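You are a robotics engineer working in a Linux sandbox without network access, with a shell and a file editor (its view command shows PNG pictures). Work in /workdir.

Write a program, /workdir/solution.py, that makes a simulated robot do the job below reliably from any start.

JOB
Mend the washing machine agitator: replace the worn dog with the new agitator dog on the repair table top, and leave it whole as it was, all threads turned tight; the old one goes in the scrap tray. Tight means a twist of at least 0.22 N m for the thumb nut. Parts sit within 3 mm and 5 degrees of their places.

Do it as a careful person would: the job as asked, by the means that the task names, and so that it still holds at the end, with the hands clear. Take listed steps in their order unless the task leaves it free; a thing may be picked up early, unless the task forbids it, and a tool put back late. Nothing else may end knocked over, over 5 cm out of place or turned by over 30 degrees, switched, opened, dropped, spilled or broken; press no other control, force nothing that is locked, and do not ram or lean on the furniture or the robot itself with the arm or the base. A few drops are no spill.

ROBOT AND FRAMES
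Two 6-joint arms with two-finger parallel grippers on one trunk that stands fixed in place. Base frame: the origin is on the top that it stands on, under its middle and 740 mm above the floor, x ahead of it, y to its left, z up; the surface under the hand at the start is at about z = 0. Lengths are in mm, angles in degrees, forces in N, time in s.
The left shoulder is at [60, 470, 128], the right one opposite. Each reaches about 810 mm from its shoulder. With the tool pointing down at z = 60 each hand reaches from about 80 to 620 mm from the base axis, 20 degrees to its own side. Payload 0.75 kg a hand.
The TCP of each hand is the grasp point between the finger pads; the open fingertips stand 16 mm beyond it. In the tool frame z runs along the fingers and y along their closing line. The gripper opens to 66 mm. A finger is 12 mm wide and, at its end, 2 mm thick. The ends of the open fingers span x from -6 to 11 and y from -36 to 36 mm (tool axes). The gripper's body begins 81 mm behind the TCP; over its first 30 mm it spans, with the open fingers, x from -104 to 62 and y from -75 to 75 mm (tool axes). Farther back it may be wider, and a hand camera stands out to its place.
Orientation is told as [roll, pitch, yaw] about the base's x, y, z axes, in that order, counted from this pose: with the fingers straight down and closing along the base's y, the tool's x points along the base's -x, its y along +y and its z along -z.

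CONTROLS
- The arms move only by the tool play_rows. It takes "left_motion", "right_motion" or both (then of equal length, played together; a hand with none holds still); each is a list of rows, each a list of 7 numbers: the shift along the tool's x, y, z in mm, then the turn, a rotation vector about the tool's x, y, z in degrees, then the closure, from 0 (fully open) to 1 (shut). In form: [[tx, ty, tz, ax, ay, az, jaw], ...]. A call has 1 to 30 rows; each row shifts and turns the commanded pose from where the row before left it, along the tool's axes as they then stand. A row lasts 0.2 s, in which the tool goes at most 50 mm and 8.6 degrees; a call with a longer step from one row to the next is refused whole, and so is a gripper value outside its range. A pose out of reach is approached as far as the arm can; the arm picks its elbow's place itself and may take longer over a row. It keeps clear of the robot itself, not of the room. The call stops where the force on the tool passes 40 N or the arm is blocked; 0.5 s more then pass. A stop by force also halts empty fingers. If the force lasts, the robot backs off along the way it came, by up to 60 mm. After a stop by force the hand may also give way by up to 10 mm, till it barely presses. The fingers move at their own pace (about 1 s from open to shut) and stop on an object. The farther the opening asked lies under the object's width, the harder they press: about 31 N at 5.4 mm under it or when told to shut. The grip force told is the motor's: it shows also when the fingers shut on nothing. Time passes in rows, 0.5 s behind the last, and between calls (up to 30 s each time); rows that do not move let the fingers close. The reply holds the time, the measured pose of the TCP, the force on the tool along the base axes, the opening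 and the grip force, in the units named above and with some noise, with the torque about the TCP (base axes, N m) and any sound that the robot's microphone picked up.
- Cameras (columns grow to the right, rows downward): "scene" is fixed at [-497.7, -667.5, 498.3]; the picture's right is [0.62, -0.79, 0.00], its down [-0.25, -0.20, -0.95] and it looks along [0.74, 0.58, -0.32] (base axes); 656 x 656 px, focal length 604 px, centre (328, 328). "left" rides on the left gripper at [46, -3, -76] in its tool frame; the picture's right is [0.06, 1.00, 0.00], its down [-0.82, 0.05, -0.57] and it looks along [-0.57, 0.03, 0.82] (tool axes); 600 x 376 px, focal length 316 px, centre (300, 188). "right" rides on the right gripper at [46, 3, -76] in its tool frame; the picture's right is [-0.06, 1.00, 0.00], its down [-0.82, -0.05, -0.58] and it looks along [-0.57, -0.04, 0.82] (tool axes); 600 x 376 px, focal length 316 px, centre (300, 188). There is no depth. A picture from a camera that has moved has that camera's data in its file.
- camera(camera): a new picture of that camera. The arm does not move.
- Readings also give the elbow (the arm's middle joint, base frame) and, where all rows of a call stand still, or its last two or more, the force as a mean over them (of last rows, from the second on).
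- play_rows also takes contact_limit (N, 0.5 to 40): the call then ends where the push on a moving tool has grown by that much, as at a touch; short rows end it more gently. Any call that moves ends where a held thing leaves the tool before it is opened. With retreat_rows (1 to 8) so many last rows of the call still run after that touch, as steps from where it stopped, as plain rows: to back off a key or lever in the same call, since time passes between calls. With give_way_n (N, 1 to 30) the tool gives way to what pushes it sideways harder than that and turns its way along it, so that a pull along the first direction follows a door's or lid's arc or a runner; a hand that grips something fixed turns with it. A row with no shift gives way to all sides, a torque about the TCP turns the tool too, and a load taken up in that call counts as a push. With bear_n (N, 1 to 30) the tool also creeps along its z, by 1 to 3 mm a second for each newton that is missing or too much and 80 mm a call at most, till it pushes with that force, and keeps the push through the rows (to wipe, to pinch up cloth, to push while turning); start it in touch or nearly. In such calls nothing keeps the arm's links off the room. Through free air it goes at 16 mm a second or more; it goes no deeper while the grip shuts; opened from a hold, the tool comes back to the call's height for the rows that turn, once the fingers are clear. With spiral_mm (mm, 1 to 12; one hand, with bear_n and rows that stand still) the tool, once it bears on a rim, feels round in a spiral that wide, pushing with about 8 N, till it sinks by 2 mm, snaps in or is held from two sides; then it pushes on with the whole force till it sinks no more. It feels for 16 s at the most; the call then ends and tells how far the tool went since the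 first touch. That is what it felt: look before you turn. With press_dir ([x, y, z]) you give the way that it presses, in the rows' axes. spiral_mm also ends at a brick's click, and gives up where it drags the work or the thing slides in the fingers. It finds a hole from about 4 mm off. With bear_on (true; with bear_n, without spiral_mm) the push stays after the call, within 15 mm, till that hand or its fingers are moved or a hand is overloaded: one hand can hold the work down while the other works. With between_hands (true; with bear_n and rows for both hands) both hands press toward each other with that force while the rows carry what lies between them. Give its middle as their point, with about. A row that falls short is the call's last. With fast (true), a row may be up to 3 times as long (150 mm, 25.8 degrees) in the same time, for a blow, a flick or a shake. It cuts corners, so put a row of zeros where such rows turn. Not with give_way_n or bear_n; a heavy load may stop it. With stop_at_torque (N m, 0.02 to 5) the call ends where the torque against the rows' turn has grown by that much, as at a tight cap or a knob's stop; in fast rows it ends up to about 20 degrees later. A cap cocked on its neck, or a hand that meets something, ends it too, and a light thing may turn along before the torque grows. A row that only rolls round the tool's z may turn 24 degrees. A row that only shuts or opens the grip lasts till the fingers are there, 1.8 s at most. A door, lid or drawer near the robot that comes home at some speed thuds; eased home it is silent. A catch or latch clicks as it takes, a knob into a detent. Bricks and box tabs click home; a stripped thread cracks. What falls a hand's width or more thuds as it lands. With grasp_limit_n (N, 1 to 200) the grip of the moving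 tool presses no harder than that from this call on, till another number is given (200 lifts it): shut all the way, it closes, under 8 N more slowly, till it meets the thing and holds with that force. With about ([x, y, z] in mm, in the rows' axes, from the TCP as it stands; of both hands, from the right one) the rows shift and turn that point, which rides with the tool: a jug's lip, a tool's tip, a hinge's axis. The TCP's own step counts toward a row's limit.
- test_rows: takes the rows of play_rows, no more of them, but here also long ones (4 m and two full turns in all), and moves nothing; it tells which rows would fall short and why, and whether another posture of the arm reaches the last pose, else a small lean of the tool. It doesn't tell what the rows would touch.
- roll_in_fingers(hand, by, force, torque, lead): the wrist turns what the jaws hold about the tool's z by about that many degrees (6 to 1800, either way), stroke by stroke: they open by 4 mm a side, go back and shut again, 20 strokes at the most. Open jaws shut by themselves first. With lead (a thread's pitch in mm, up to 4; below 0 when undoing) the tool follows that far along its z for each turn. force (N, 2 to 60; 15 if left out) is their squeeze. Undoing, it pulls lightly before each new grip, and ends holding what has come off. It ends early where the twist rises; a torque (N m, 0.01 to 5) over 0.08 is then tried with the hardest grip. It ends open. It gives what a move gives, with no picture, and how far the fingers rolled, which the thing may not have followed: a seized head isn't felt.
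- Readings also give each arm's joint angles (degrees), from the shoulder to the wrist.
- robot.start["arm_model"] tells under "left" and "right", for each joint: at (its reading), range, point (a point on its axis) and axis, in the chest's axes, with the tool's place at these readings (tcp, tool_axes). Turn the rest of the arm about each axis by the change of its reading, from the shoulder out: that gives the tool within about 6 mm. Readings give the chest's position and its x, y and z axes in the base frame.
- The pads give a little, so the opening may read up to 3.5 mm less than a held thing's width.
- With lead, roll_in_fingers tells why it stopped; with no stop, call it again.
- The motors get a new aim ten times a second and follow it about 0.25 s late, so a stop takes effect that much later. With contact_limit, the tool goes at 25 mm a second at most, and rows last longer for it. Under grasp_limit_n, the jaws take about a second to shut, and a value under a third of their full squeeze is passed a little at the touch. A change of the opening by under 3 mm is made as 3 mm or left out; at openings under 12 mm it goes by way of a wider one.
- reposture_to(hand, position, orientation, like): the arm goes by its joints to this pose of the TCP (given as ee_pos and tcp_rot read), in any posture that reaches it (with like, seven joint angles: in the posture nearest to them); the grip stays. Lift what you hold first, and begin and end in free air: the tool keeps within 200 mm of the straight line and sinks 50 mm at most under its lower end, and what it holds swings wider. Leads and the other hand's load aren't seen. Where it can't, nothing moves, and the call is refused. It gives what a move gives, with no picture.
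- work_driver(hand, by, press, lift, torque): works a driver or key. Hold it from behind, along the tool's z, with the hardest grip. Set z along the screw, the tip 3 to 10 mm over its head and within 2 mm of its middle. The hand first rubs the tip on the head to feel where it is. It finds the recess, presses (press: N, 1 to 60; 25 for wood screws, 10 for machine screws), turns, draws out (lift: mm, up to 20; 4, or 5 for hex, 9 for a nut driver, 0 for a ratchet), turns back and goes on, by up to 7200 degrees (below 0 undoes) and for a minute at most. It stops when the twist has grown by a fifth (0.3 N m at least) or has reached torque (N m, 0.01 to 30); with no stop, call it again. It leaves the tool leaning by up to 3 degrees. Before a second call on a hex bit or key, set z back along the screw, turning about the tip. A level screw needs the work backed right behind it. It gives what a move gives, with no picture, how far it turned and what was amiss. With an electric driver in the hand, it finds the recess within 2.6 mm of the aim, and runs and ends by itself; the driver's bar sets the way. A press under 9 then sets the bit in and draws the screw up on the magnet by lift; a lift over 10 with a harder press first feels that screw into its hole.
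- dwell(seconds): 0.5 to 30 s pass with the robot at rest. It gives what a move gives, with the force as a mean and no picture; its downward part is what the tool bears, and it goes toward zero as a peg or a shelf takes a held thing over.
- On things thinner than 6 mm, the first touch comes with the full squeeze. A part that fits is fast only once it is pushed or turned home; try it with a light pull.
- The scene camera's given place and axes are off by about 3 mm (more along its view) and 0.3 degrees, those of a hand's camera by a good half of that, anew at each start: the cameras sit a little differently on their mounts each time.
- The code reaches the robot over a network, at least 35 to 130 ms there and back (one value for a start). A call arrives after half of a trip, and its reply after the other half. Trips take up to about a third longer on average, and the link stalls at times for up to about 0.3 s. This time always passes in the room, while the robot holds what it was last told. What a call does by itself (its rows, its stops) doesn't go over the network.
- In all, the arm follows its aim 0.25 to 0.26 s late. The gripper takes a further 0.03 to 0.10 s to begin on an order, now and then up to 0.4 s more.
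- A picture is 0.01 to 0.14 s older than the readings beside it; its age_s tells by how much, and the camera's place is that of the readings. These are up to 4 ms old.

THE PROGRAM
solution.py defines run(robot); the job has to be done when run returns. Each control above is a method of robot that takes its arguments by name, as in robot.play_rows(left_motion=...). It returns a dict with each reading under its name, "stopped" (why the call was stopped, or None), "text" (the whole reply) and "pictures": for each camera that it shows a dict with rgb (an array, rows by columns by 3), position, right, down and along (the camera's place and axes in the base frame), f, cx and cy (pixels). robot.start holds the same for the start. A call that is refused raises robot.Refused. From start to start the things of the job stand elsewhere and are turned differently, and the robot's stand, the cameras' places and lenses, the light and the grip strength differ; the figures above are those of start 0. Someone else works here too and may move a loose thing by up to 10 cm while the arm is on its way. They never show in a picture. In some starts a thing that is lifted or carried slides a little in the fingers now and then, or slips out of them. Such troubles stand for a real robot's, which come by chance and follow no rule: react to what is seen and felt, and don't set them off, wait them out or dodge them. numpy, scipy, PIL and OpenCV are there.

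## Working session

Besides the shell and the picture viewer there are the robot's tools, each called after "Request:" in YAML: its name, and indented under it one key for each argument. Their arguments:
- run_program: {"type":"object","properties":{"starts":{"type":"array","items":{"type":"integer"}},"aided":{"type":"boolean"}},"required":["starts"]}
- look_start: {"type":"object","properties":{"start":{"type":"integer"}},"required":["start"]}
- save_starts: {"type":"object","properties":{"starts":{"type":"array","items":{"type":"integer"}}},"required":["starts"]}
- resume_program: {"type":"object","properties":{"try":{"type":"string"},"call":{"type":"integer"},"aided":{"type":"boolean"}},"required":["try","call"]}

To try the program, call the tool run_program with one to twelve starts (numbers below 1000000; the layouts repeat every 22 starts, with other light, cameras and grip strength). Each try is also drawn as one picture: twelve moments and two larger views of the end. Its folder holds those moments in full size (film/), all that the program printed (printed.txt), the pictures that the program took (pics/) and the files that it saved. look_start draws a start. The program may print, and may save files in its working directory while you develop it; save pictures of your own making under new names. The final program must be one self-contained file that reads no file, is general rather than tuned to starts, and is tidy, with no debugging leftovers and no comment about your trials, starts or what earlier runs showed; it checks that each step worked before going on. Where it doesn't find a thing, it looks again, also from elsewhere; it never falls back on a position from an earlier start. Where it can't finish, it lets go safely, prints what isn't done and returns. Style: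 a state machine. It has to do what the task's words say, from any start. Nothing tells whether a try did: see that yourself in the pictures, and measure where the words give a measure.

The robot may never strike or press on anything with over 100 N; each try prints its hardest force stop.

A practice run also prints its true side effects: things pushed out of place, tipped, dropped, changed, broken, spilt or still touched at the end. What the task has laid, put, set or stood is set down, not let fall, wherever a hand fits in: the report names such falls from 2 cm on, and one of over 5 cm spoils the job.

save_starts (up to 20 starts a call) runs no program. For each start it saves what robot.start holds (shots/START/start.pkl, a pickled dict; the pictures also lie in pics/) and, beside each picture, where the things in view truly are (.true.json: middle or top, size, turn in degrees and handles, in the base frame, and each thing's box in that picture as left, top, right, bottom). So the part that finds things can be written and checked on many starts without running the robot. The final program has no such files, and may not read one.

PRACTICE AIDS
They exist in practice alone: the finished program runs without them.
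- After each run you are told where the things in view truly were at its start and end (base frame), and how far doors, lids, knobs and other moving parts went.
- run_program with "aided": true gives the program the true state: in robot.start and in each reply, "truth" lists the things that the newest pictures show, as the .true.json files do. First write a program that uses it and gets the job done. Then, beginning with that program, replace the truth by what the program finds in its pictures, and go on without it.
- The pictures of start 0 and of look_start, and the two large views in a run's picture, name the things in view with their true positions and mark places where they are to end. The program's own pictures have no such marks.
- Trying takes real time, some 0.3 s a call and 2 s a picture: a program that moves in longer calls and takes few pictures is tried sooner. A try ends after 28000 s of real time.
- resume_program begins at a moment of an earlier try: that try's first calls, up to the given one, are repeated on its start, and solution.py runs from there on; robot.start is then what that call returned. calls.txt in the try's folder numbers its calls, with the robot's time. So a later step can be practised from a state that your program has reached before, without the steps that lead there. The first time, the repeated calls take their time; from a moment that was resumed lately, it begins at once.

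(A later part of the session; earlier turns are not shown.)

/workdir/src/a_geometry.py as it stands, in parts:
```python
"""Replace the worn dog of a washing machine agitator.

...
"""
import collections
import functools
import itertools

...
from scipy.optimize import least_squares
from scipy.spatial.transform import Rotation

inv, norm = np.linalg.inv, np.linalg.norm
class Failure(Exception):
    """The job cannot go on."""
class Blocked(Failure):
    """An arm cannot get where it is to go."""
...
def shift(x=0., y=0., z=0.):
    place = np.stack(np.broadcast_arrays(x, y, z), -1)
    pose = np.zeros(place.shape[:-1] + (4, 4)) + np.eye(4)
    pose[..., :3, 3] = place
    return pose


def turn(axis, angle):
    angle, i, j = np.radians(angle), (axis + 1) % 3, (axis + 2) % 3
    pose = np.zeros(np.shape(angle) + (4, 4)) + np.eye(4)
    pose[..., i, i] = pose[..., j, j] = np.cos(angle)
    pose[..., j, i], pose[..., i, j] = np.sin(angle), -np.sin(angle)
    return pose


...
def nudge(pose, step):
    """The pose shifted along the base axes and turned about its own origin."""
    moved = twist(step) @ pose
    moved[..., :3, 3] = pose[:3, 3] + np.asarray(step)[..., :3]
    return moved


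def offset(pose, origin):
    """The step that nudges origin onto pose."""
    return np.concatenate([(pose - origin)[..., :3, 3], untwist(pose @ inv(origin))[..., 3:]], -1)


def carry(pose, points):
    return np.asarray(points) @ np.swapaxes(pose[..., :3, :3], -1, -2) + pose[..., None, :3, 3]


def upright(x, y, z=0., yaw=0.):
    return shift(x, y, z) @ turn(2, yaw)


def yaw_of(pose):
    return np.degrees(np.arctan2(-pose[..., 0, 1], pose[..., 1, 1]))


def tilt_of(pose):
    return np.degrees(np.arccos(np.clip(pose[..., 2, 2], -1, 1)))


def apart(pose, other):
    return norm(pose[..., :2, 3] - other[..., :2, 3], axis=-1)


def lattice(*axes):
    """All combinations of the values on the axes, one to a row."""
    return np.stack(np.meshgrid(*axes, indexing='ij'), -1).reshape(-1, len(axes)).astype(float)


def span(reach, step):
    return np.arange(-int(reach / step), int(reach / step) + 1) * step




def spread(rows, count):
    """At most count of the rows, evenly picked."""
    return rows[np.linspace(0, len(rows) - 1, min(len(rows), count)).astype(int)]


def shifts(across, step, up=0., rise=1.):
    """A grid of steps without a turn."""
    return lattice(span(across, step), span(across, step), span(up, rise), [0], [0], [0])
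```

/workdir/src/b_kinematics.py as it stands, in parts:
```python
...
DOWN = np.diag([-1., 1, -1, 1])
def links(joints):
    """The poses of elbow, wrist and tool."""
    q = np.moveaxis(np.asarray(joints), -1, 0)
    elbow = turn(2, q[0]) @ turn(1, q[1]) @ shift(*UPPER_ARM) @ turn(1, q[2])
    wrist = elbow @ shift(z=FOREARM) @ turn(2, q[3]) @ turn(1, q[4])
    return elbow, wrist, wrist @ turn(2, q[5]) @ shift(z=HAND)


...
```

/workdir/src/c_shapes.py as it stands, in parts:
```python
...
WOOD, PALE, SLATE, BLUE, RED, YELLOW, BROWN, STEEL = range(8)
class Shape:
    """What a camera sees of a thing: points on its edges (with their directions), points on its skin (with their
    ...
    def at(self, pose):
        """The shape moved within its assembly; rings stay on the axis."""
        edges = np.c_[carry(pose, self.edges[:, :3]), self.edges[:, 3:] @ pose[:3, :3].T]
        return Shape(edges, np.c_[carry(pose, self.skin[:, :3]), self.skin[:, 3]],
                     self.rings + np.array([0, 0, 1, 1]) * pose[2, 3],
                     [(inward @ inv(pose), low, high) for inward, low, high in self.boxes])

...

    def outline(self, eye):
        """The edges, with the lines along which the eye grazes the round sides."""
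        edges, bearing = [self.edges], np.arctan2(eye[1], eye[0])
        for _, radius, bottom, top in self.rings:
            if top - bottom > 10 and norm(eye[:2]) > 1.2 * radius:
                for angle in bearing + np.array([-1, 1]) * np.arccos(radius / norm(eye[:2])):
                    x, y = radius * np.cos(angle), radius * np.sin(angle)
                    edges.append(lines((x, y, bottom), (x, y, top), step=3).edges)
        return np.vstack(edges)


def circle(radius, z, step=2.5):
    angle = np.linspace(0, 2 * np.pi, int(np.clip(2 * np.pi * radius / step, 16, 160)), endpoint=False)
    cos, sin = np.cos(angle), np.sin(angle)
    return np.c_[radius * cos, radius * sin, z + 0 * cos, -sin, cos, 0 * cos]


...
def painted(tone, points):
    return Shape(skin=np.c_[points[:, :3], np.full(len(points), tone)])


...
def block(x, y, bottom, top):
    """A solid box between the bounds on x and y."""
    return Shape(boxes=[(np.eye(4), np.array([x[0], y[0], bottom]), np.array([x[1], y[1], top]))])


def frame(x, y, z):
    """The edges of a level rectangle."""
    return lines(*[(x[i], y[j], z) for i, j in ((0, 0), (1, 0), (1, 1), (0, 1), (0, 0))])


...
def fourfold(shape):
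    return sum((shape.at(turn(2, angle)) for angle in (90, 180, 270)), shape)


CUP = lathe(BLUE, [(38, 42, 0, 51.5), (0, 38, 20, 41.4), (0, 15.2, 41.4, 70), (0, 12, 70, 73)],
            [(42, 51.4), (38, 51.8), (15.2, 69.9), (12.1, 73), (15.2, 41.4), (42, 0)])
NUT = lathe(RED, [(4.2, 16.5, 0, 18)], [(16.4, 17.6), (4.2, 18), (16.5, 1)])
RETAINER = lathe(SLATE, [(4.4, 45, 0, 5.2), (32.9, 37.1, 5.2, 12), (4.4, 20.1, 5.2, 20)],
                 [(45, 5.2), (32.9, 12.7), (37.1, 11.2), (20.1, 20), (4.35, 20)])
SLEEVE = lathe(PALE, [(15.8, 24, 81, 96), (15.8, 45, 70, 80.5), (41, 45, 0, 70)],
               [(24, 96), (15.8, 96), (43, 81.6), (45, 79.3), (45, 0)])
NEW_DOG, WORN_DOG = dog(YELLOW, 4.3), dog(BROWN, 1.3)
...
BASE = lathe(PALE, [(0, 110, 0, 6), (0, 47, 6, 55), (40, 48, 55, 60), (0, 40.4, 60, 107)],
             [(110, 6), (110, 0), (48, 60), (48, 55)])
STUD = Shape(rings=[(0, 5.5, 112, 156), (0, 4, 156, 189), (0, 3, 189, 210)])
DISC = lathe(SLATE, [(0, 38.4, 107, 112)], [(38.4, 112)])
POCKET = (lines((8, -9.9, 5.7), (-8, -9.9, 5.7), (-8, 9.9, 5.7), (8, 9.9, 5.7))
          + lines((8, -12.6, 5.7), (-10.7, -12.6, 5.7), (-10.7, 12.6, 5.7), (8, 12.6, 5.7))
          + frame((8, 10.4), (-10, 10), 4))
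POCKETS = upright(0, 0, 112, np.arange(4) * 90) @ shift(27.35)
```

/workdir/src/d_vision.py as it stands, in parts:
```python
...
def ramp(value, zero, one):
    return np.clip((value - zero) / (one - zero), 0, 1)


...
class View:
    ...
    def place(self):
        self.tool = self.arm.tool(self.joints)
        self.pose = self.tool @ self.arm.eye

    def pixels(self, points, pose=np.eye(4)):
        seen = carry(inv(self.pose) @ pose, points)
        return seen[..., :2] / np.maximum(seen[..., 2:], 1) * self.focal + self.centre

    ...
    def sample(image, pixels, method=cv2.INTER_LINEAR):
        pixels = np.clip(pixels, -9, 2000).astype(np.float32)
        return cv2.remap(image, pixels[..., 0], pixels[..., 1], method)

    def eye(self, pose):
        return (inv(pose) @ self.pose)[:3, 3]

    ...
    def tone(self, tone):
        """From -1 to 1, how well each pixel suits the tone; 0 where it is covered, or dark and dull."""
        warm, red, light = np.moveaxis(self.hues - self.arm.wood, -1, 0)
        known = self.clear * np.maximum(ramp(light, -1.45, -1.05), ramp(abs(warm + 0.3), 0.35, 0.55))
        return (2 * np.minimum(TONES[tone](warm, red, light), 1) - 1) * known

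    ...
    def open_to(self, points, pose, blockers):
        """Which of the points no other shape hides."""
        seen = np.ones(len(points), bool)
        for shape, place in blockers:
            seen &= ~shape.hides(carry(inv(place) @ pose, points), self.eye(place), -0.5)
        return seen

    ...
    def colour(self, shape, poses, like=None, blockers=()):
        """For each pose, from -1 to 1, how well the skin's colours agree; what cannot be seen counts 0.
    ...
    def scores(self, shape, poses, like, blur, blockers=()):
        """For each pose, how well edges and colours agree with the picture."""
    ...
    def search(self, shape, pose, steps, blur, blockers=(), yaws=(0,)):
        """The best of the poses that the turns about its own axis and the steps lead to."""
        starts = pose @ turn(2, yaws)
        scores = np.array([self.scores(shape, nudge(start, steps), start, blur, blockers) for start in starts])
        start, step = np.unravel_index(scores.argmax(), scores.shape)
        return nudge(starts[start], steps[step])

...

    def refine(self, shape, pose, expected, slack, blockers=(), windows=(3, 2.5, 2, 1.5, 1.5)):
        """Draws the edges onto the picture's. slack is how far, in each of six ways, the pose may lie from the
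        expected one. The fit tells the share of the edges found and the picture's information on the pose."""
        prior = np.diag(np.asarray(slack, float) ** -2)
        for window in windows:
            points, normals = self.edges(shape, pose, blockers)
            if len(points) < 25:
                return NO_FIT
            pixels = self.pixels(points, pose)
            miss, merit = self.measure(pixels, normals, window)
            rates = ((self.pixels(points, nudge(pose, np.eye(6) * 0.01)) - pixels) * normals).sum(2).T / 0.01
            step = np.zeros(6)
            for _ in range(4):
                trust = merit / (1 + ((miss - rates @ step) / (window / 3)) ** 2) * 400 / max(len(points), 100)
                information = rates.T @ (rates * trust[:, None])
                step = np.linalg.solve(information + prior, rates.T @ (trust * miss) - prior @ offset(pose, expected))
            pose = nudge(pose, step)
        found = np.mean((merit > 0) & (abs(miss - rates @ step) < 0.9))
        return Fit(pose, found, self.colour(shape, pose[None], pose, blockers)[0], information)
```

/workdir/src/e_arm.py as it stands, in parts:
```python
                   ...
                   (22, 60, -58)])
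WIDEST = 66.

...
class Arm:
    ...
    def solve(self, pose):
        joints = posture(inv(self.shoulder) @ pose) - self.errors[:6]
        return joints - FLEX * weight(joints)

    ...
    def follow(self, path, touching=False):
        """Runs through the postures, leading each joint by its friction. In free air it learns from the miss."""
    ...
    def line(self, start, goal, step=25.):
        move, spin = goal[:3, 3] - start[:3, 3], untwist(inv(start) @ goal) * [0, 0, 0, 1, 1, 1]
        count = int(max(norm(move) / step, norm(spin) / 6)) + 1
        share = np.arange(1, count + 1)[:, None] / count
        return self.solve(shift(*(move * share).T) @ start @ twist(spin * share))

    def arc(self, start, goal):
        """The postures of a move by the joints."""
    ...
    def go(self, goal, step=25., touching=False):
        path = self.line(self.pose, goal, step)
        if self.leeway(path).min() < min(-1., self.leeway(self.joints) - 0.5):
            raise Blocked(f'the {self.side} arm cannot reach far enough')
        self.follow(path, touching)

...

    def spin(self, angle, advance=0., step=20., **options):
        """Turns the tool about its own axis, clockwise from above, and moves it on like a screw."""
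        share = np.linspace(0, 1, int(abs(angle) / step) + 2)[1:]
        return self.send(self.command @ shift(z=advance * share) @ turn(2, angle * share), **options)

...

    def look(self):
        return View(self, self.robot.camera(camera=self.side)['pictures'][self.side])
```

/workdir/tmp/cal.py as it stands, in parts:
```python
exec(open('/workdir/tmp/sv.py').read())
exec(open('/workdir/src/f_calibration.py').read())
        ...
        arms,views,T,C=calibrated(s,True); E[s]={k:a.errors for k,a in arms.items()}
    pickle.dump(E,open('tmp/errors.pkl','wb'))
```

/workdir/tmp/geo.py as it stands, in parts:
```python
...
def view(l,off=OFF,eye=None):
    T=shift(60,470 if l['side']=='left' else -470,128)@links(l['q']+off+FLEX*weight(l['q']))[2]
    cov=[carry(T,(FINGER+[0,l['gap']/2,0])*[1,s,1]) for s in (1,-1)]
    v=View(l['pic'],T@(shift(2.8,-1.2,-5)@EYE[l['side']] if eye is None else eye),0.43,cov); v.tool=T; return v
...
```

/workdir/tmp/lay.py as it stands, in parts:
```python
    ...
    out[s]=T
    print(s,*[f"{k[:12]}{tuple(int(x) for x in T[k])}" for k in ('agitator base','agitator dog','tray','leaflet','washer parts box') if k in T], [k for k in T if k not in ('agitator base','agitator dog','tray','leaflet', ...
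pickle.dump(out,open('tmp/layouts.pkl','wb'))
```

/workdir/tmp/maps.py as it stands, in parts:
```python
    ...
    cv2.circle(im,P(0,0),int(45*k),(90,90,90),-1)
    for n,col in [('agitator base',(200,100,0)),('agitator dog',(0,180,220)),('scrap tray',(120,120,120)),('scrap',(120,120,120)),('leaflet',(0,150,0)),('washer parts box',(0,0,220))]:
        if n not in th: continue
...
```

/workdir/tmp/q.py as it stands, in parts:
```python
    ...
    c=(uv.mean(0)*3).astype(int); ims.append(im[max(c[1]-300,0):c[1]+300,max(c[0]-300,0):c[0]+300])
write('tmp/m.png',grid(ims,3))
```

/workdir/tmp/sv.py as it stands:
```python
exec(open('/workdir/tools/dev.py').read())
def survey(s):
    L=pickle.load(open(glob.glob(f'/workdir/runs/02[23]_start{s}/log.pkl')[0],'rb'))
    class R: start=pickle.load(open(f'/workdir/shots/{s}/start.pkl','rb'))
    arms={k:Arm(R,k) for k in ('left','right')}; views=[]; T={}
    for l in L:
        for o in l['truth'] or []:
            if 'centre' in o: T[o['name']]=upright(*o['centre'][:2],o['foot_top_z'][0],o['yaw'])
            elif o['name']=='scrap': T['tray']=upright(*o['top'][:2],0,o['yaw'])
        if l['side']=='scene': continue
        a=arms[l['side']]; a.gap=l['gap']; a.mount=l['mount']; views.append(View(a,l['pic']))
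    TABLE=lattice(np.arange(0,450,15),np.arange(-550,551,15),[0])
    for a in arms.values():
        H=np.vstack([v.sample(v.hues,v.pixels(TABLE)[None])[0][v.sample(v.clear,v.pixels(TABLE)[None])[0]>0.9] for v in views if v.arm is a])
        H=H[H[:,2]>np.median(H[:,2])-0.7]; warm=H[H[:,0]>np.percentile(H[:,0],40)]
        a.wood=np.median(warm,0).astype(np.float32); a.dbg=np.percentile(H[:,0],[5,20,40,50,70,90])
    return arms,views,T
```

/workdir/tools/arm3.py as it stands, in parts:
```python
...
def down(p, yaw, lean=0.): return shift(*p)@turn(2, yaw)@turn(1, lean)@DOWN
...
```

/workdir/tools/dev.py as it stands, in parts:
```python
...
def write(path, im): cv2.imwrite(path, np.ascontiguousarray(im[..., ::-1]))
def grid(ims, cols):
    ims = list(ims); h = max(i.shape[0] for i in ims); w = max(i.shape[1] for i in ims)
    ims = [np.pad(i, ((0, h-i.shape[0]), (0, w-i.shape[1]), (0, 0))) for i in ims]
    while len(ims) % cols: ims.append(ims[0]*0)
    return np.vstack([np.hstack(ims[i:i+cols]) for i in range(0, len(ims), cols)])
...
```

```bash
cd /workdir && python3 - <<'E'
import re
s=open('src/a_geometry.py').read().replace("* step\n\n\n\n\ndef spread","* step\n\n\ndef spread")
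open('src/a_geometry.py','w').write(s)
s=open('src/c_shapes.py').read()
s=s.replace('''    def outline(self, eye):''','''    def distance(self, points):
        """How far the points lie outside the rings and boxes."""
        radius, z = np.hypot(points[..., 0], points[..., 1]), points[..., 2]
        gaps = [np.stack([radius - outer, z - top]) for _, outer, _, top in self.rings]
        for inward, low, high in self.boxes:
            inside = carry(inward, points)
            gaps.append(np.moveaxis(np.maximum(low - inside, inside - high), -1, 0))
        return np.min([norm(gap.clip(0), axis=0) + gap.max(0).clip(None, 0) for gap in gaps], 0)

    def outline(self, eye):''')
s=s.rstrip('\n')+'''
CARRIER = DISC + STUD + fourfold(POCKET.at(POCKETS[0]))
TRAY = (frame((-65, 65), (-50, 50), 22) + frame((-55, 55), (-40, 40), 4)
        + painted(STEEL, lattice(span(48, 12), span(33, 11), [4]))
        + painted(WOOD, np.vstack([lattice(span(60, 20), [-75, 75], [0]), lattice([-90, 90], span(40, 20), [0])])))
BOARD = (frame((-210, 210), (0, 295), 0) + block((-210, 210), (0, 295), -60, 0)
         + painted(PALE, lattice(span(195, 39), np.linspace(12, 280, 8), [0])))
LEAFLET = (BOARD.at(shift(y=-96) @ turn(0, 64)) + block((-210, 210), (-90, 96), 0, 8)
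           + painted(WOOD, np.vstack([lattice(span(200, 25), [-112, -135], [0]), lattice([-235, 235], [-90], [0])])))
'''
open('src/c_shapes.py','w').write(s)
E
cat > tmp/t.py <<'E'
exec(open('/workdir/tmp/sv.py').read())
import time,sys
E=pickle.load(open('tmp/errors.pkl','rb'))
AG=BASE+SLEEVE.at(shift(z=60))+RETAINER.at(shift(z=156))+CUP.at(shift(z=161))
def seek(shape,views,poses):
    return poses[np.argmax(sum(v.colour(shape,poses).clip(0) for v in views))]
def agree(shape,views,pose,blockers=()):
    for reach,spin,blur in ((36,18,5),(12,6,2.5),(4,2,1.2)):
        poses=nudge(pose,lattice(span(reach,reach/4),span(reach,reach/4),[0],[0],[0],span(spin,spin/3)))
        pose=poses[np.argmax(sum(v.scores(shape,poses,pose,blur,blockers).clip(0) for v in views))]
    return pose
def err(p,t,m=360): return f"({(p-t)[0,3]:4.0f},{(p-t)[1,3]:4.0f},{(yaw_of(p)-yaw_of(t)+m/2)%m-m/2:4.0f})"
for s in range(22):
    arms,views,T=survey(s)
    for k,a in arms.items(): a.errors=E[s][k]
    for v in views: v.place()
    t0=time.time(); out=[s]
    p=seek(LEAFLET,views,upright(*lattice(np.arange(300,600,20),span(700,20),[0],span(30,10)-90).T)); out+=['leaf',err(p,T['leaflet'])]
    p=agree(LEAFLET,views,p,[(AG,T['agitator base'])]); out+=[err(p,T['leaflet']),round(time.time()-t0,1)]; Lf=p
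    P=lattice(np.arange(0,480,15),span(620,15),[0]); P=P[(LEAFLET.distance(carry(inv(Lf),P))>50)&(apart(shift(*P.T),T['agitator base'])>150)]
    p=seek(TRAY,views,(shift(*P.T)[:,None]@turn(2,np.arange(0,180,30))).reshape(-1,4,4)); out+=['tray',err(p,T['tray'],180)]
    p=agree(TRAY,views,p,[(AG,T['agitator base'])]); out+=[err(p,T['tray'],180),round(time.time()-t0,1)]
    P=lattice(np.arange(-60,480,8),span(620,8),[0]); P=P[(LEAFLET.distance(carry(inv(Lf),P))>10)]
    m=sum(v.colour(NEW_DOG,shift(*P.T)).clip(0) for v in views); p=shift(*P[m.argmax()]); out+=['dog',err(p,T['agitator dog']),m.max().round(2),m[norm(P-P[m.argmax()],axis=1)>50].max().round(2),round(time.time()-t0,1)]
    print(*out)
E
python3 tmp/t.py
```

```text
0 leaf (  13,   1,   1) (   6, -10,  -1) 1.1 tray (   4,   1,  -4) (   4,  -3,   1) 2.4 dog (  13,   2, -13) 0.31 0.0 3.1
1 leaf (   9, -31,   5) (  -4,   7,   1) 1.0 tray (   2,  11,   4) (  -8,  -3,   0) 2.1 dog (   0,  -5, 149) 0.32 0.0 2.7
2 leaf ( -15,  41,   0) (  -8,  -7,  -1) 1.1 tray (   6,  -3,   3) (   3,  -2,  -0) 2.3 dog (  -9,  -8, -92) 0.53 0.0 2.9
3 leaf ( -20, -23,   7) (  -9,  13,   1) 1.0 tray (  -5, -27,  -9) (  -4, -40,  -6) 2.2 dog ( -11,   4, 169) 1.3 0.94 2.7
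4 leaf (  -1,  28,  -8) (  -1, -12,  -2) 1.0 tray (  19,   8,   3) (  17,   0,   3) 2.0 dog (   0,  -7, -84) 2.59 0.0 2.6
5 leaf (   0,  -1,   0) (  -6,  -1,  -1) 1.0 tray (   6,  10,  -3) (   8,   3,  -4) 2.1 dog (  -2,  -2, 122) 2.56 0.0 2.7
6 leaf (  11,  -5,   0) (   2,   3,  -1) 1.0 tray (  19,   9,   9) (   6,   2,  -0) 2.1 dog (   6,   1, -50) 1.09 0.0 2.6
7 leaf (  -9, -26,  -2) (  -4, -14,  -2) 1.0 tray (  15,   9, -10) (   7,   0,  -1) 2.0 dog (   0,  -6,-154) 2.94 0.0 2.6
8 leaf (   6,  -7,  -3) (   7,  -2,  -0) 0.9 tray (  11,  10,   3) (  12,  -4,  -2) 2.0 dog (   0,  -3, -71) 0.34 0.0 2.6
9 leaf (  -3, -13,  -3) (  -4,  -5,  -2) 1.0 tray (  13,  15, -13) (   7,   2,   0) 2.1 dog (  -4,   2, 146) 2.12 0.0 2.7
10 leaf (   2,   5,  -2) (   6,   0,  -3) 0.9 tray (  21,   9,   0) (   0,   4,   2) 2.0 dog (  17,  -3, 124) 2.56 0.0 2.6
11 leaf (   8,  -4,   3) (   4,   0,  -0) 1.0 tray (  16,  18,  -3) (   0,   6,   1) 2.1 dog (  11,   3,-102) 1.71 0.0 2.6
12 leaf (  -8,  11,   1) (   0,   5,  -0) 1.0 tray (   2,  11,  -7) (   1,   1,  -0) 2.3 dog (   1,   0,-149) 2.62 0.0 2.9
13 leaf ( -12,   6,   5) ( -11,  14,   2) 1.0 tray ( -26,   2,   4) ( -20,  10,   2) 2.1 dog ( -12,  14, 165) 2.39 0.0 2.6
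14 leaf (  -2,  -1,  -6) (  -6,  -6,   0) 1.0 tray (  11,   7,   6) (  -1,   3,   0) 2.1 dog (   3,   6, 134) 2.11 0.09 2.6
15 leaf (  10,  88,  -5) (   8,  81,  -0) 0.9 tray (  -1,  13,  -7) (   2,   1,   0) 2.1 dog (   4,   1, -45) 2.18 0.0 2.6
16 leaf (   8, -16,   5) (   0,   4,   1) 0.9 tray (  -3,  25,   8) (  -7,  -2,   1) 2.0 dog (  -4,  -1,-168) 3.58 0.0 2.5
17 leaf ( -16,  -6,  -5) (  -9,  -1,   2) 1.0 tray (  14, -12,  18) (  11, -14,  -3) 2.0 dog ( -22,  -8, -33) 2.54 0.0 2.5
18 leaf ( -25, 151,  -3) ( -14, 103,   3) 0.9 tray ( -14,   9,  -6) (  -6,   7,  -3) 2.1 dog ( -23,  21,-105) 0.51 0.0 2.6
19 leaf (  -2,  -6,   2) (   4,   1,  -1) 0.9 tray (  11,   6,  -1) (   7,   3,   0) 2.0 dog (   3,   5, -10) 2.88 0.0 2.6
20 leaf (  -6,  10,   0) (  -4,   2,   1) 1.0 tray (   6,   8, -10) (  -2,  -6,   0) 2.1 dog (  -3,  -3,   3) 1.7 0.0 2.6
21 leaf ( -15,  14,  -2) ( -24,  23,  -1) 1.0 tray (  -5,   0,  11) (  -7,  -2,  -2) 2.1 dog ( -20,  19, 166) 1.22 0.0 2.6
```

```bash
cd /workdir && python3 - <<'E'
s=open('src/c_shapes.py').read()
i=s.index('CARRIER = ')
s=s[:i]+'''CARRIER = sum((NEW_DOG.at(pocket) for pocket in POCKETS[1:]), DISC + STUD + fourfold(POCKET.at(POCKETS[0])))
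TRAY = (frame((-65, 65), (-50, 50), 22) + frame((-55, 55), (-40, 40), 4) + block((-58, 58), (-43, 43), 0, 3)
        + painted(STEEL, lattice(span(48, 12), span(33, 11), [4]))
        + painted(WOOD, np.vstack([lattice(span(60, 20), [-75, 75], [0]), lattice([-90, 90], span(40, 20), [0])])))
BOARD = (frame((-210, 210), (0, 295), 0) + block((-210, 210), (0, 295), -60, 0)
         + painted(PALE, lattice(span(195, 39), np.linspace(12, 280, 8), [0])))
LEAFLET = (BOARD.at(shift(y=-96) @ turn(0, 64))
           + painted(WOOD, lattice(span(200, 40), [-112, -135], [0]))
           + painted(WOOD, lattice([-260, -230, 230, 260], [-90, -60, -30], [0])))
FIXTURES = [(Shape(rings=[(0, 48, 0, 75)]) + block((-22, 22), (-22, 22), 0, 900).at(shift(z=70) @ turn(1, -17)),
             shift()), *[(Shape(rings=[(0, 105, 0, 25), (0, 70, 0, 90)]), shift(60, y)) for y in (-470, 470)]]
'''
open('src/c_shapes.py','w').write(s)

s=open('src/d_vision.py').read()
s=s.replace('''    def refine(self, shape, pose, expected, slack, blockers=(), windows=(3, 2.5, 2, 1.5, 1.5)):
        """Draws the edges onto the picture's. slack is how far, in each of six ways, the pose may lie from the
        expected one. The fit tells the share of the edges found and the picture's information on the pose."""
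        prior = np.diag(np.asarray(slack, float) ** -2)
''','''    def refine(self, shape, pose, expected, slack, blockers=(), windows=(3, 2.5, 2, 1.5, 1.5), axes=np.eye(4)):
        """Draws the edges onto the picture's. slack is how far, along and about the axes, the pose may lie from the
        expected one. The fit tells the share of the edges found and the picture's information on the pose."""
        prior = np.kron(np.eye(2), axes[:3, :3]) / slack
        prior = prior @ prior.T
''')
s=s.rstrip('\\n')+'''

    def find(self, shape, pose, reach, twirl, blockers):
        """Fits an upright shape that stands within reach of the pose, turned by twirl at most."""
        grain, height = self.grain(shape, pose), pose[2, 3]
        step = max(reach / 6, 2 * grain)
        pose = self.search(shape, pose, shifts(reach, step), step / grain / 2, blockers, span(twirl, 7.5))
        while step > 1.5 * grain:
            step, twirl = step / 2, min(twirl, 4)
            pose = self.search(shape, pose, shifts(3 * step, step, 2, 2), step / grain / 2, blockers, span(twirl, 2))
        expected = shift(z=height - pose[2, 3]) @ pose
        return self.refine(shape, pose, expected, (10, 10, 1, 0.2, 0.2, 0.1 + twirl), blockers)

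    def shows(self, points, blockers):
        """Which of the points lie in the picture, with nothing in front of them."""
        return self.open_to(points, shift(), blockers) & (self.sample(self.clear, self.pixels(points)[None])[0] > 0.9)
'''
s=s.replace('''information)

\n''','''information)

''') if False else s
open('src/d_vision.py','w').write(s)

s=open('src/e_arm.py').read()
s=s.replace('''    def spin(self''','''    def lower(self, goal, step):
        """Goes straight down to the goal, step by step till something bears; tells how far above it that was."""
        drop, lifts = self.pose[2, 3] - goal[2, 3], []
        for height in np.linspace(drop, 0, int(abs(drop) / step) + 2)[1:]:
            self.follow(self.solve(shift(z=height) @ goal)[None], touching=True)
            before, drop = drop, self.pose[2, 3] - goal[2, 3]
            lifts.append(self.lift)
            if self.lift > lifts[0] + 13 or (drop - height > 2.8 and before - drop < 0.3 * step):
                break
        return drop

    def relax(self):
        self.follow(self.joints[None], touching=True)

    def spin(self''')
s=s.replace('''    def look(self):''','''    def balls(self, joints, gap, load=None):
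        """The middles and radii of balls that cover the forearm, the hand and its load."""
        elbow, wrist, tool = (self.shoulder @ link for link in links(joints + self.errors[:6]))
        fingers = [(FINGER_BALLS + [0, gap / 2, 0, 0]) * [1, side, 1, 1] for side in (1, -1)]
        hand = np.vstack([*fingers, HAND_BALLS])
        if load:
            hand = np.vstack([hand, np.c_[carry(self.hold, load.hull), np.zeros(len(load.hull))]])
        middles = np.concatenate([carry(tool, hand[:, :3]), carry(elbow, lattice([0], [0], [0, 80, 160, 240]))], -2)
        return middles, np.r_[hand[:, 3], np.full(4, 42)]

    def look(self):''').replace("elbow, wrist, tool = (self.shoulder","elbow, _, tool = (self.shoulder")
s=s.replace('''WIDEST = 66.''','''FINGER_BALLS = np.array([(0, 0, 10, 6), (0, 3, -8, 12), (0, 7, -30, 20), (0, 12, -55, 27)])
HAND_BALLS = np.array([(0, -55, -85, 27), (0, 0, -85, 27), (0, 55, -85, 27), (42, 0, -90, 22), (-80, 0, -115, 32),
                       (-45, 0, -120, 28), (0, 0, -140, 40), (0, 0, -200, 50)])
WIDEST = 66.''')
open('src/e_arm.py','w').write(s)
E
cat > src/g_room.py <<'E'
# ---------------------------------------------------------------- the things on the table

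CLEAR_OF_STUD = 222.  # the height of a part's bottom when it is lifted off the agitator
HOVER = 35.  # how far above its aim a hand pauses to look
TABLE = lattice(np.arange(-60, 600, 20), span(700, 20), [0])


class Thing:
    """Its shape is what a camera sees, its bulk what an arm keeps away from. It has a pose while it is known to
    stand on the table. It may stand at any of the yaws, and is known only by trying each of its sides."""

    def __init__(self, name, shape, bulk, radius, yaws=(0,), sides=(0,)):
        self.name, self.shape, self.bulk, self.radius, self.yaws, self.sides = name, shape, bulk, radius, yaws, sides
        self.pose = None


class Part(Thing):
    """The fingers open to opening, take it at the height grip and then read width. On the agitator its bottom lies
    at the height seat, and it meets nothing above the height gate."""

    def __init__(self, name, shape, radius, height, grip, width, opening, seat, gate):
        super().__init__(name, shape, Shape(rings=[(0, radius, 0, height)]), radius)
        self.grip, self.width, self.opening, self.seat, self.gate = grip, width, opening, shift(z=seat), gate
        self.hull = np.vstack([[0, 0, 0], circle(radius, 0, 30)[::2, :3], circle(radius, 0.7 * height, 30)[::2, :3]])
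        self.grasps, self.seated_grasps = np.arange(0, 360, 30), np.arange(0, 360, 15)

    def holds(self, yaws, leans=(0,)):
        """Its poses in the frame of a tool that grips it at these yaws and leans."""
        yaw, lean = lattice(yaws, leans).T
        return inv(shift(z=self.grip - 9) @ turn(2, yaw) @ turn(1, lean) @ DOWN @ shift(z=-9))


class Dog(Part):
    """In its pocket it is held with the camera on the side of its teeth."""

    def __init__(self, name, shape):
        super().__init__(name, shape, radius=12, height=22, grip=25, width=17.3, opening=32, seat=112, gate=121)
        self.sides = self.grasps = np.arange(0, 360, 90)
        self.seated_grasps, self.seat = [180], POCKETS[0]


class Agitator:
    """The base, turned as its carrier is, with the parts that are on it."""

    name, radius, yaws, sides = 'agitator', 110, (0,), (0,)

    def __init__(self, *parts):
        self.parts, self.pose = list(parts), None

    def without(self, *left_out):
        """What shows of it; the sleeve hides carrier and dogs, and the cup the nut."""
        names = [part.name for part in self.parts]
        hidden = ['new dog', 'worn dog'] * ('sleeve' in names) + ['nut'] * ('cup' in names)
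        shown = [part.shape.at(part.seat) for part in self.parts if part not in left_out and part.name not in hidden]
        return sum(shown, BASE + (STUD if 'sleeve' in names else CARRIER))

    @property
    def shape(self):
        return self.without()

    @property
    def bulk(self):
        top = 234 if any(part.name == 'cup' for part in self.parts) else 210
        return Shape(rings=[(0, 110, 0, 22), (0, 88, 0, 42), (0, 62, 0, 156), (0, 44, 0, top)])


Move = collections.namedtuple('Move', 'effort arm hold goal')


class Room:
    """What is known of the things on the table, and where that lets the arms go."""

    def __init__(self):
        self.cup = Part('cup', CUP, radius=42, height=73, grip=71, width=28, opening=54, seat=161, gate=185)
        self.nut = Part('nut', NUT, radius=17, height=18, grip=20, width=32.5, opening=48, seat=176, gate=213)
        self.retainer = Part('retainer', RETAINER, radius=45, height=20, grip=24, width=38.4, opening=54, seat=156,
                             gate=213)
        self.sleeve = Part('sleeve', SLEEVE, radius=62, height=96, grip=99, width=46.2, opening=66, seat=60, gate=140)
        self.worn_dog, self.new_dog = Dog('worn dog', WORN_DOG), Dog('new dog', NEW_DOG)
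        self.agitator = Agitator(self.worn_dog, self.sleeve, self.retainer, self.nut, self.cup)
        self.tray = Thing('scrap tray', TRAY, block((-65, 65), (-50, 50), 0, 22), 65, np.arange(0, 180, 30))
        self.leaflet = Thing('leaflet', LEAFLET, LEAFLET, 210, span(30, 10) - 90)
        self.clutter = TABLE[:1]  # the points of the table that were not seen to be bare

    def standing(self, *ignored):
        things = (self.agitator, self.tray, self.leaflet, self.cup, self.nut, self.retainer, self.sleeve,
                  self.worn_dog, self.new_dog)
        return [thing for thing in things if thing.pose is not None and thing not in ignored]

    def place_of(self, part):
        return self.agitator.pose @ part.seat if part in self.agitator.parts else part.pose

    def blockers(self, view, *ignored):
        """The shapes that may hide something from the view, with their poses."""
        load = [(view.arm.load.shape, view.tool @ view.arm.hold)] if view.arm.load else []
        return FIXTURES + load + [(thing.shape, thing.pose) for thing in self.standing(*ignored)]

    def distance(self, points, *ignored):
        bulks = FIXTURES + [(thing.bulk, thing.pose) for thing in self.standing(*ignored)]
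        return np.min([bulk.distance(carry(inv(pose), points)) for bulk, pose in bulks], 0)

    def clearance(self, arm, joints, gap, *ignored, load=None):
        """How near each posture comes to anything; the table's level top counts as farther off."""
        middles, radii = arm.balls(joints, gap, load)
        return (np.minimum(self.distance(middles, *ignored), 2 * middles[..., 2] + 25) - radii).min(-1)

    def effort(self, arm, tools, gap, *ignored):
        """How awkward each pose of the tool is; infinite where the arm cannot take it."""
        joints = arm.solve(tools)
        leeway = arm.leeway(joints)
        room = np.zeros(leeway.shape)
        room[leeway > 0] = self.clearance(arm, joints[leeway > 0], gap, *ignored)
        effort = (3 * ramp(leeway, 14, 0) ** 2 + 10 * ramp(room, 45, 5) ** 2 + abs(joints[..., 5]) / 600
                  + (180 - tilt_of(tools)) / 20)
        return np.where(room > 5, effort, np.inf)

    def hover(self, part, pose, hold):
        """Where the tool waits above a pose of the part."""
        tools = pose @ inv(hold)
        return shift(z=np.where(pose[..., 2, 3] > 45, np.maximum(CLEAR_OF_STUD - pose[..., 2, 3], HOVER), HOVER)) @ tools

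    def handling(self, arm, part, poses, holds, *ignored):
        """For each pose of the part and each hold, the effort of taking it up or setting it down there."""
        poses = poses[:, None]
        return np.maximum(*(self.effort(arm, tools, part.opening, part, *ignored)
                            for tools in (poses @ inv(holds), self.hover(part, poses, holds))))

    def spots(self, part):
        """Bare places on the table for the part, and how cramped each is."""
        places = lattice(np.arange(80, 450, 30), span(540, 30), [0])
        room = self.distance(places, part) - part.radius
        free = (room > 30) & (cKDTree(self.clutter).query(places)[0] > part.radius + 20)
        poses = shift(*places[free].T)[:, None] @ turn(2, np.arange(0, 360, 45))
        return poses.reshape(-1, 4, 4), np.repeat(4 * ramp(room[free], 110, 30) ** 2, 8)

    def plan(self, arms, part, goals, costs=0., within=None):
        """The next move that brings the part to one of the goals within the tray or the agitator, or on the table;
        where no hand can do it in one, a move to a spot on the way. A hand that holds the part goes on with it."""
        seated, direct, ways = part in self.agitator.parts, [], []
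        for arm in arms:
            if arm.load is part:
                holds, take = arm.hold[None], np.zeros(1)
            elif any(other.load is part for other in arms):
                continue
            else:
                holds = part.holds(part.seated_grasps) if seated else part.holds(part.grasps, span(45, 15))
                take = self.handling(arm, part, self.place_of(part)[None], holds, self.support(part))[0]
            holds, take = holds[take < np.inf], take[take < np.inf]
            if len(holds):
                ways.append((arm, holds, take))
                effort = take + self.finish(arm, part, goals, holds, within) + np.reshape(costs, (-1, 1))
                direct.append(cheapest(effort, arm, holds, goals))
        best = min(direct, key=lambda move: move.effort, default=Move(np.inf, None, None, None))
        if best.effort > 9 and within:
            spots, onward = self.spots(part)
            every = part.holds(part.grasps, span(30, 30))
            onward = onward + np.min([(self.handling(arm, part, spots, every)
                                       + self.finish(arm, part, goals, every, within).min(0)).min(1)
                                      for arm in arms], 0)
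            for arm, holds, take in ways:
                move = cheapest(take + self.handling(arm, part, spots, holds) + onward[:, None] + 5, arm, holds, spots)
                best = min(best, move, key=lambda move: move.effort)
        if best.effort == np.inf:
            raise Blocked(f'no hand can bring the {part.name} to its place')
        return best

    def support(self, part):
        """What the part stands in."""
        if part in self.agitator.parts:
            return self.agitator
        return self.tray if apart(part.pose, self.tray.pose) < 50 else None

    def finish(self, arm, part, goals, holds, within):
        """The effort of each goal with each hold; on the agitator only holds like the part's seated ones will do."""
        effort = self.handling(arm, part, goals, holds, within)
        if within is self.agitator:
            axes = np.einsum('hij,sij->hs', holds[:, :3, :3], part.holds(part.seated_grasps)[:, :3, :3])
            effort[:, axes.max(1) < 1 + 2 * np.cos(np.radians(14))] = np.inf
        return effort

    def hauling(self, arms, goal):
        """The best way to slide the agitator by its cup straight to the goal."""
        start, moves = self.agitator.pose, []
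        poses = nudge(start, np.linspace(0, 1, 7)[:, None] * offset(goal, start) * [1, 1, 0, 0, 0, 0])
        room = (self.distance(poses[:, :3, 3], self.agitator) - self.agitator.radius)
        holds = self.cup.holds(np.arange(0, 360, 15), span(40, 10))
        for arm in arms:
            effort = self.handling(arm, self.cup, poses @ self.cup.seat, holds, self.agitator).max(0, keepdims=True)
            cramped = 6 * ramp(room[1:].min(), 60, 10) ** 2 if room.min() > min(12, room[0] - 1) else np.inf
            moves.append(cheapest(effort + cramped, arm, holds, poses[-1:]))
        return min(moves, key=lambda move: move.effort)

    def workplace(self, arms):
        """The arm that is to work on the agitator, and where that should stand for it."""
        home, options = self.agitator.pose, []
        poses = nudge(home, shifts(260, 10))
        poses = poses[self.distance(poses[:, :3, 3], self.agitator) > self.agitator.radius + 20]
        for arm in arms:
            effort = apart(poses, home) / 60 + 2 * (apart(poses, home) > 0)
            for part, seats in ((self.sleeve, shift(z=[60])), (self.worn_dog, POCKETS)):
                for seat in seats:
                    usable = effort < np.inf
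                    holds = part.holds(part.seated_grasps)[::4]
                    effort[usable] += self.handling(arm, part, poses[usable] @ seat, holds, self.agitator).min(1) / 2
            usable = effort < np.inf
            around = poses[usable, None] @ self.nut.seat @ inv(self.nut.holds(np.arange(0, 360, 30)))
            room = self.clearance(arm, arm.solve(around), self.nut.opening, self.agitator).min(1)
            effort[usable] += np.where(room > 12, 6 * ramp(room, 50, 12) ** 2, np.inf)
            options += [(effort[i], arm, poses[i]) for i in np.flatnonzero(effort < np.inf)]
        tried, best = [], (np.inf, None, None)
        for effort, arm, pose in sorted(options, key=lambda option: option[0]):
            if len(tried) > (3 if best[1] else 20):
                break
            if all(apart(pose, other) > 35 for other in tried):
                tried.append(pose)
                if apart(pose, home) > 0:
                    effort += self.hauling(arms, pose).effort
                if effort < np.inf:
                    best = min(best, (effort + self.rehearse(arms, arm, pose) / 3, arm, pose), key=lambda o: o[0])
        if not best[1]:
            raise Failure('there is no place where a hand can work on the agitator')
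        return best[1:]

    def rehearse(self, arms, worker, pose):
        """The effort of all the carrying, if the agitator stood at the pose."""
        room, effort = copy.deepcopy(self), 0.
        room.agitator.pose = pose
        try:
            for part in (room.cup, room.nut, room.retainer, room.sleeve):
                move = room.plan([worker], part, *room.parking(part))
                room.agitator.parts.remove(part)
                part.pose, effort = move.goal, effort + move.effort
            effort += room.plan(arms, room.worn_dog, *room.scrap(), room.tray).effort
            return effort + room.plan(arms, room.new_dog, pose @ POCKETS[:1], 0, room.agitator).effort
        except Blocked:
            return np.inf

    def parking(self, part):
        """Spots for the part that leave the table's middle free for passing things from hand to hand."""
        spots, cramped = self.spots(part)
        return spots, cramped + 3 * ramp(abs(spots[:, 1, 3]), 220, 60) + apart(spots, self.agitator.pose) / 400

    def scrap(self):
        places = lattice([-20, 0, 20], [0], [4], np.arange(0, 360, 30))
        return self.tray.pose @ upright(*places.T), abs(places[:, 0]) / 20

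    def vantage(self, arm, thing, point, distances, tried, lowest=110., aim=17.):
        """The effort and pose of the tool for a good look at the point, unlike those from the postures tried."""
        yaw, lean, distance = lattice(np.arange(0, 360, 20), span(45, 15), distances).T
        sight = arm.eye[:3, 3] + distance[:, None] * turn(1, -aim)[:3, 2]
        tools = shift(*point) @ turn(2, yaw) @ turn(1, lean) @ DOWN @ shift(*-sight.T)
        joints, eyes = arm.solve(tools), (tools @ arm.eye)[:, None, :3, 3]
        effort = self.effort(arm, tools, WIDEST) + distance / 100 + 5 * ramp(abs(joints[:, 3]), 35, 60)
        effort += 10 * (self.distance(point + (eyes - point) * np.linspace(0.1, 1, 16)[:, None], thing).min(1) < 5)
        for other in tried:
            effort += 8 * ramp(norm((joints - other) * [1, 1, 1, 1.5, 1.5, 0.5], axis=1), 80, 0)
        effort = np.where((tools[:, 2, 3] > lowest) & (effort < np.inf), effort, np.inf)
        return effort.min(), tools[effort.argmin()]

    def route(self, arm, goal):
        """The legs of a way to the goal: straight there if that is clear, else up or in, across, and down."""
        def detours(pose):
            out = pose[:2, 3] - arm.shoulder[:2, 3]
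            straight = shift(*pose[:3, 3]) @ turn(2, yaw_of(pose)) @ DOWN
            for height, radius in lattice([0, 160, 270, 340, 400], [900, 420, 320, 220]):
                step = [*out * (min(radius / norm(out), 1) - 1), max(height - pose[2, 3], 0)]
                if any(step):
                    yield shift(*step) @ (pose if radius > 500 else straight)

        def safety(legs):
            path = np.vstack([arm.joints, *legs])
            if arm.leeway(path).min() < min(0, *arm.leeway(path[[0, -1]]) - 0.5):
                return -np.inf
            path = np.linspace(path[:-1], path[1:], 2).reshape(-1, 6)
            path = np.vstack([path, (path[:len(path) // 2] + path[len(path) // 2:]) / 2])
            places = arm.tool(path)[:, :3, 3]
            ends = np.minimum(*(norm(places - pose[:3, 3], axis=1) for pose in (start, goal)))
            room = self.clearance(arm, path, arm.gap, load=arm.load)
            return min((room + np.maximum(28 - 0.15 * ends, 0)).min(), 30)

        start = arm.pose
        if safety([arm.arc(start, goal)]) >= 30:
            return [arm.arc(start, goal)]
        ups = [(start, [])] + [(via, [arm.line(start, via)]) for via in detours(start)]
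        downs = [(goal, [])] + [(via, [arm.line(via, goal)]) for via in detours(goal)]
        ups, downs = ([(via, legs) for via, legs in ends if not legs or arm.leeway(legs[0]).min() > -1]
                      for ends in (ups, downs))
        ways = sorted((up + [arm.arc(top, far)] + down for top, up in ups for far, down in downs),
                      key=lambda legs: sum(map(len, legs)) + 2 * len(legs))
        best = (12, None)
        for legs in ways:
            best = max(best, (safety(legs), legs), key=lambda way: way[0])
            if best[0] >= 30:
                break
        if not best[1]:
            raise Blocked(f'there is no clear way for the {arm.side} arm')
        return best[1]


def cheapest(efforts, arm, holds, goals):
    """The move of least effort, from a table of goals by holds."""
    if not efforts.size:
        return Move(np.inf, arm, None, None)
    goal, hold = np.unravel_index(efforts.argmin(), efforts.shape)
    return Move(efforts[goal, hold], arm, holds[hold], goals[goal])
E
python3 - <<'E'
s=open('/workdir/src/a_geometry.py').read()
s=s.replace("import collections\n","import collections\nimport copy\n").replace("from scipy.spatial.transform","from scipy.spatial import cKDTree\nfrom scipy.spatial.transform")
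open('/workdir/src/a_geometry.py','w').write(s)
E
cat > tmp/pl.py <<'E'
exec(open('/workdir/tmp/sv.py').read())
import time,sys
E=pickle.load(open('tmp/errors.pkl','rb'))
def setup(s):
    arms,views,T=survey(s)
    for k,a in arms.items(): a.errors=E[s][k]
    for v in views: v.place()
    r=Room(); r.agitator.pose=T['agitator base']; r.tray.pose=T['tray']; r.leaflet.pose=T['leaflet']; r.new_dog.pose=T['agitator dog']
    bare=np.max([v.sample(v.tone(WOOD),v.pixels(TABLE)[None])[0] for v in views],0); r.clutter=TABLE[bare<0.1]
    return list(arms.values()),views,r
def xy(p): return f"({p[0,3]:.0f},{p[1,3]:.0f},{yaw_of(p):.0f})"
if __name__=='__main__':
  for s in map(int,sys.argv[1:]) if sys.argv[1:] else range(22):
    arms,views,r=setup(s); t0=time.time()
    try: w,p=r.workplace(arms)
    except Failure as e: print(s,e); continue
    h=r.hauling(arms,p)
    print(s,w.side,xy(r.agitator.pose),'->',xy(p),f"haul {h.effort:.1f} {h.arm.side} lean {180-tilt_of(h.hold):.0f} reh {r.rehearse(arms,w,p):.1f} spots {len(r.spots(r.sleeve)[0])//8} t {time.time()-t0:.1f}",flush=True)
E
python3 tmp/pl.py
```

```text
0 there is no place where a hand can work on the agitator
1 there is no place where a hand can work on the agitator
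2 right (86,-255,-90) -> (176,-255,-90) haul 7.3 right lean 20 reh 36.8 spots 155 t 4.6
3 left (103,222,-113) -> (183,262,-113) haul 4.0 left lean 20 reh 18.0 spots 110 t 6.6
4 right (131,-230,-128) -> (211,-180,-128) haul 1.3 right lean 10 reh 32.6 spots 151 t 4.9
5 right (107,-213,-58) -> (267,-193,-58) haul 1.3 right lean 20 reh 30.9 spots 146 t 7.2
6 left (249,17,-87) -> (209,47,-87) haul 1.0 left lean 10 reh 27.4 spots 45 t 7.2
7 left (203,244,-55) -> (283,284,-55) haul 2.8 left lean 0 reh 25.5 spots 70 t 3.6
8 left (166,186,-106) -> (196,256,-106) haul 3.1 left lean 10 reh 49.6 spots 106 t 3.9
9 there is no place where a hand can work on the agitator
10 there is no place where a hand can work on the agitator
11 left (77,231,-143) -> (187,221,-143) haul 4.1 left lean 30 reh 19.2 spots 127 t 3.3
12 left (195,7,-106) -> (225,67,-106) haul 2.2 left lean 20 reh 25.8 spots 39 t 3.9
13 there is no place where a hand can work on the agitator
14 left (91,212,-125) -> (221,202,-125) haul 1.9 left lean 30 reh 20.8 spots 87 t 4.3
15 left (216,-103,-117) -> (376,157,-117) haul 2.7 left lean 40 reh 19.7 spots 107 t 4.0
16 left (150,235,-68) -> (250,205,-68) haul 1.0 left lean 10 reh 32.0 spots 73 t 4.5
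17 left (83,201,-91) -> (173,221,-91) haul 1.8 left lean 30 reh 26.1 spots 112 t 5.4
18 right (211,-142,-57) -> (281,-222,-57) haul 2.8 right lean 0 reh 51.9 spots 115 t 12.3
19 left (194,-45,-94) -> (254,95,-94) haul 4.7 left lean 30 reh 18.1 spots 102 t 5.4
20 there is no place where a hand can work on the agitator
21 there is no place where a hand can work on the agitator
```

```bash
cd /workdir && cat > tmp/top.py <<'E'
exec(open('/workdir/tmp/pl.py').read().split("if __name__")[0])
K=0.42
def px(p): return (int((720-p[1])*K),int((620-p[0])*K))
def top(r,extra=(),text=''):
    P=lattice(620-np.arange(int(740*K))/K,720-np.arange(int(1440*K))/K,[1]); d=r.distance(P).reshape(int(740*K),-1)
    im=np.full(d.shape+(3,),255,'uint8'); im[d<0]=(150,150,150)
    for c in r.clutter: cv2.circle(im,px(c),1,(255,120,120),-1)
    for t in r.standing(): cv2.putText(im,t.name[:5],px(t.pose[:3,3]),0,0.35,(0,0,0))
    for pts,col in extra:
        for p in pts: cv2.circle(im,px(p),2,col,-1)
    cv2.putText(im,text,(4,14),0,0.45,(200,0,200)); im[-1]=0; im[:,-1]=0
    return im
if __name__=='__main__':
    ims=[]
    for s in map(int,sys.argv[1:]):
        arms,views,r=setup(s); log=[]; ex=[]
        oh,orh,op=Room.hauling,Room.rehearse,Room.plan
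        def h(self,a,g):
            m=oh(self,a,g); log.append(f"\n  {xy(g)} haul {m.effort:.1f}"); ex.append(([g[:3,3]],(0,0,255) if m.effort<np.inf else (255,0,0))); return m
        def p(self,a,part,*k):
            try: m=op(self,a,part,*k)
            except Blocked: log.append(part.name+' X'); raise
            log.append(f"{part.name[:4]}{xy(m.goal)}{m.effort:.1f}"); return m
        Room.hauling,Room.plan=h,p
        try: w,q=r.workplace(arms); ex.append(([q[:3,3]],(0,200,0)))
        except Failure as e: pass
        Room.hauling,Room.plan=oh,op
        print(s,*log[:22]); ims.append(top(r,ex,str(s)))
    write('tmp/m.png',grid(ims,3))
E
python3 tmp/top.py 0 1 9 10 13 20 21 6 18
```

```text
0 
  (259,-149,-104) haul 1.4 cup(290,-390,-135)1.3 nut(290,-540,180)1.5 retainer X 
  (239,-179,-104) haul 0.9 cup(290,-420,-135)1.3 nut(320,-540,135)2.5 reta(350,0,-90)12.3 sleeve X 
  (279,-119,-104) haul 3.7 cup(260,-360,-135)1.1 nut(290,-540,180)1.3 reta(170,-270,-45)4.6 sleeve X 
  (279,-179,-104) haul 3.9 cup(290,-420,-135)1.3 nut(320,-540,135)2.5 reta(320,30,-90)11.9 sleeve X 
  (239,-119,-104) haul 0.8 cup(260,-360,-135)1.2 nut(290,-540,180)1.4
1 
  (192,251,-90) haul 1.9 cup(440,330,-45)0.7 nut(440,510,-45)1.2 reta(410,180,-0)2.9 sleeve X 
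  (212,221,-90) haul 1.4 cup(440,330,-45)0.7 nut(440,510,-45)1.2 reta(440,180,-0)3.5 sleeve X 
  (222,271,-90) haul 3.9 cup(440,540,-45)0.9 nut(440,360,-45)0.8 reta(440,210,-90)1.7 sleeve X 
  (232,191,-90) haul 2.1 cup(440,360,-45)0.7 nut(440,540,-0)1.3 reta(440,210,-45)2.7 sleeve X 
  (242,241,-90) haul 1.5 cup(440,540,-45)1.0
9 cup(260,-540,180)4.2 nut(260,-300,-135)3.5 reta(440,-60,-135)4.8 sleeve X 
  (237,-115,-95) haul 4.2 cup(260,-540,180)3.3 nut(260,-300,-135)2.6 reta(440,-90,-90)5.6 sleeve X 
  (217,-145,-95) haul 4.2 cup(260,-540,180)3.3 nut(260,-420,-45)3.5 reta(440,-60,-90)4.3 sleeve X 
  (207,-185,-95) haul 4.5 cup(260,-540,180)3.1 nut(260,-420,-45)3.3 reta(440,-90,-90)4.4 sleeve X 
  (257,-85,-95) haul 2.7 cup(140,-270,-90)3.3 nut(260,-510,180)2.1
10 cup(440,330,-0)0.7 nut(440,510,-0)1.3 reta(320,390,-45)4.5 slee(290,0,-45)6.1 worn(279,531,180)3.3 new dog X 
  (204,184,-54) haul 0.1 cup(410,330,-0)0.8 nut(440,480,-0)1.5 reta(230,390,-45)4.6 slee(290,-30,-45)6.5 worn(279,531,180)2.0 new dog X 
  (174,244,-54) haul 1.2 cup(410,330,-0)0.8 nut(440,480,-0)1.4 reta(290,390,-45)4.8 slee(290,30,-45)6.2 worn(279,531,180)2.1 new dog X 
  (274,334,-54) haul 3.5 cup(440,480,-0)1.6
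13
20 
  (192,251,-109) haul 4.0 cup(440,360,-45)0.7 nut(440,540,-45)1.4 retainer X 
  (212,281,-109) haul 4.4 cup(440,390,-90)0.7 nut(440,540,-45)1.4 reta(230,-90,-135)10.4 sleeve X 
  (182,211,-109) haul 3.9 cup(440,360,-45)1.0 nut(440,540,-45)1.7 retainer X 
  (152,251,-109) haul 4.1 cup(440,360,-45)1.4 nut(440,540,-45)2.1 retainer X 
  (182,171,-109) haul 3.5 cup(440,360,-45)1.5 nut(440,540,-45)2.3 reta(320,300,45)5.2 sleeve X
21 
  (196,-178,-86) haul 5.3 cup(260,-540,180)4.0 nut(260,-420,-90)3.0 reta(380,-30,-90)6.3 sleeve X 
  (196,-138,-86) haul 4.9 cup(260,-540,180)4.5 nut(260,-420,-90)3.5 reta(440,-30,-90)5.7 sleeve X 
  (206,-98,-86) haul 5.1 cup(260,-540,180)4.8 nut(140,-300,-135)3.6 reta(440,-30,-90)5.8 sleeve X
6 
  (259,97,-87) haul 3.9 cup(320,480,-45)1.0 nut(200,300,-90)1.2 reta(440,420,-45)3.4 sleeve X 
  (229,117,-87) haul 3.4 cup(320,480,-0)1.1 nut(230,330,-45)1.2 reta(440,420,-45)3.5 slee(440,90,-90)6.2 worn(371,261,141)0.5 new dog X 
  (229,77,-87) haul 0.7 cup(320,480,-0)1.4 nut(200,300,-90)1.4 reta(440,420,-45)3.8 slee(440,90,-45)7.1 worn(371,261,141)0.8 new dog X 
  (199,147,-87) haul 4.0 cup(320,480,-0)1.3 nut(230,360,-45)1.7
18 cup(290,-390,-90)1.1 nut(320,-540,-135)1.8 reta(440,-60,-90)4.3 sleeve X 
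  (241,-162,-57) haul 0.3 cup(290,-420,-90)1.0 nut(350,-540,-135)2.3 reta(230,-540,-90)4.8 slee(440,-60,-90)5.9 worn(200,30,-135)11.9 new dog X 
  (261,-132,-57) haul 0.3 cup(290,-390,-90)0.8 nut(320,-540,-135)1.4 reta(170,-300,-90)4.0 sleeve X 
  (221,-192,-57) haul 0.3 cup(290,-420,-90)1.0 nut(350,-540,-135)2.3 reta(440,-90,-90)4.1 sleeve X 
  (261,-192,-57) haul 0.7
```

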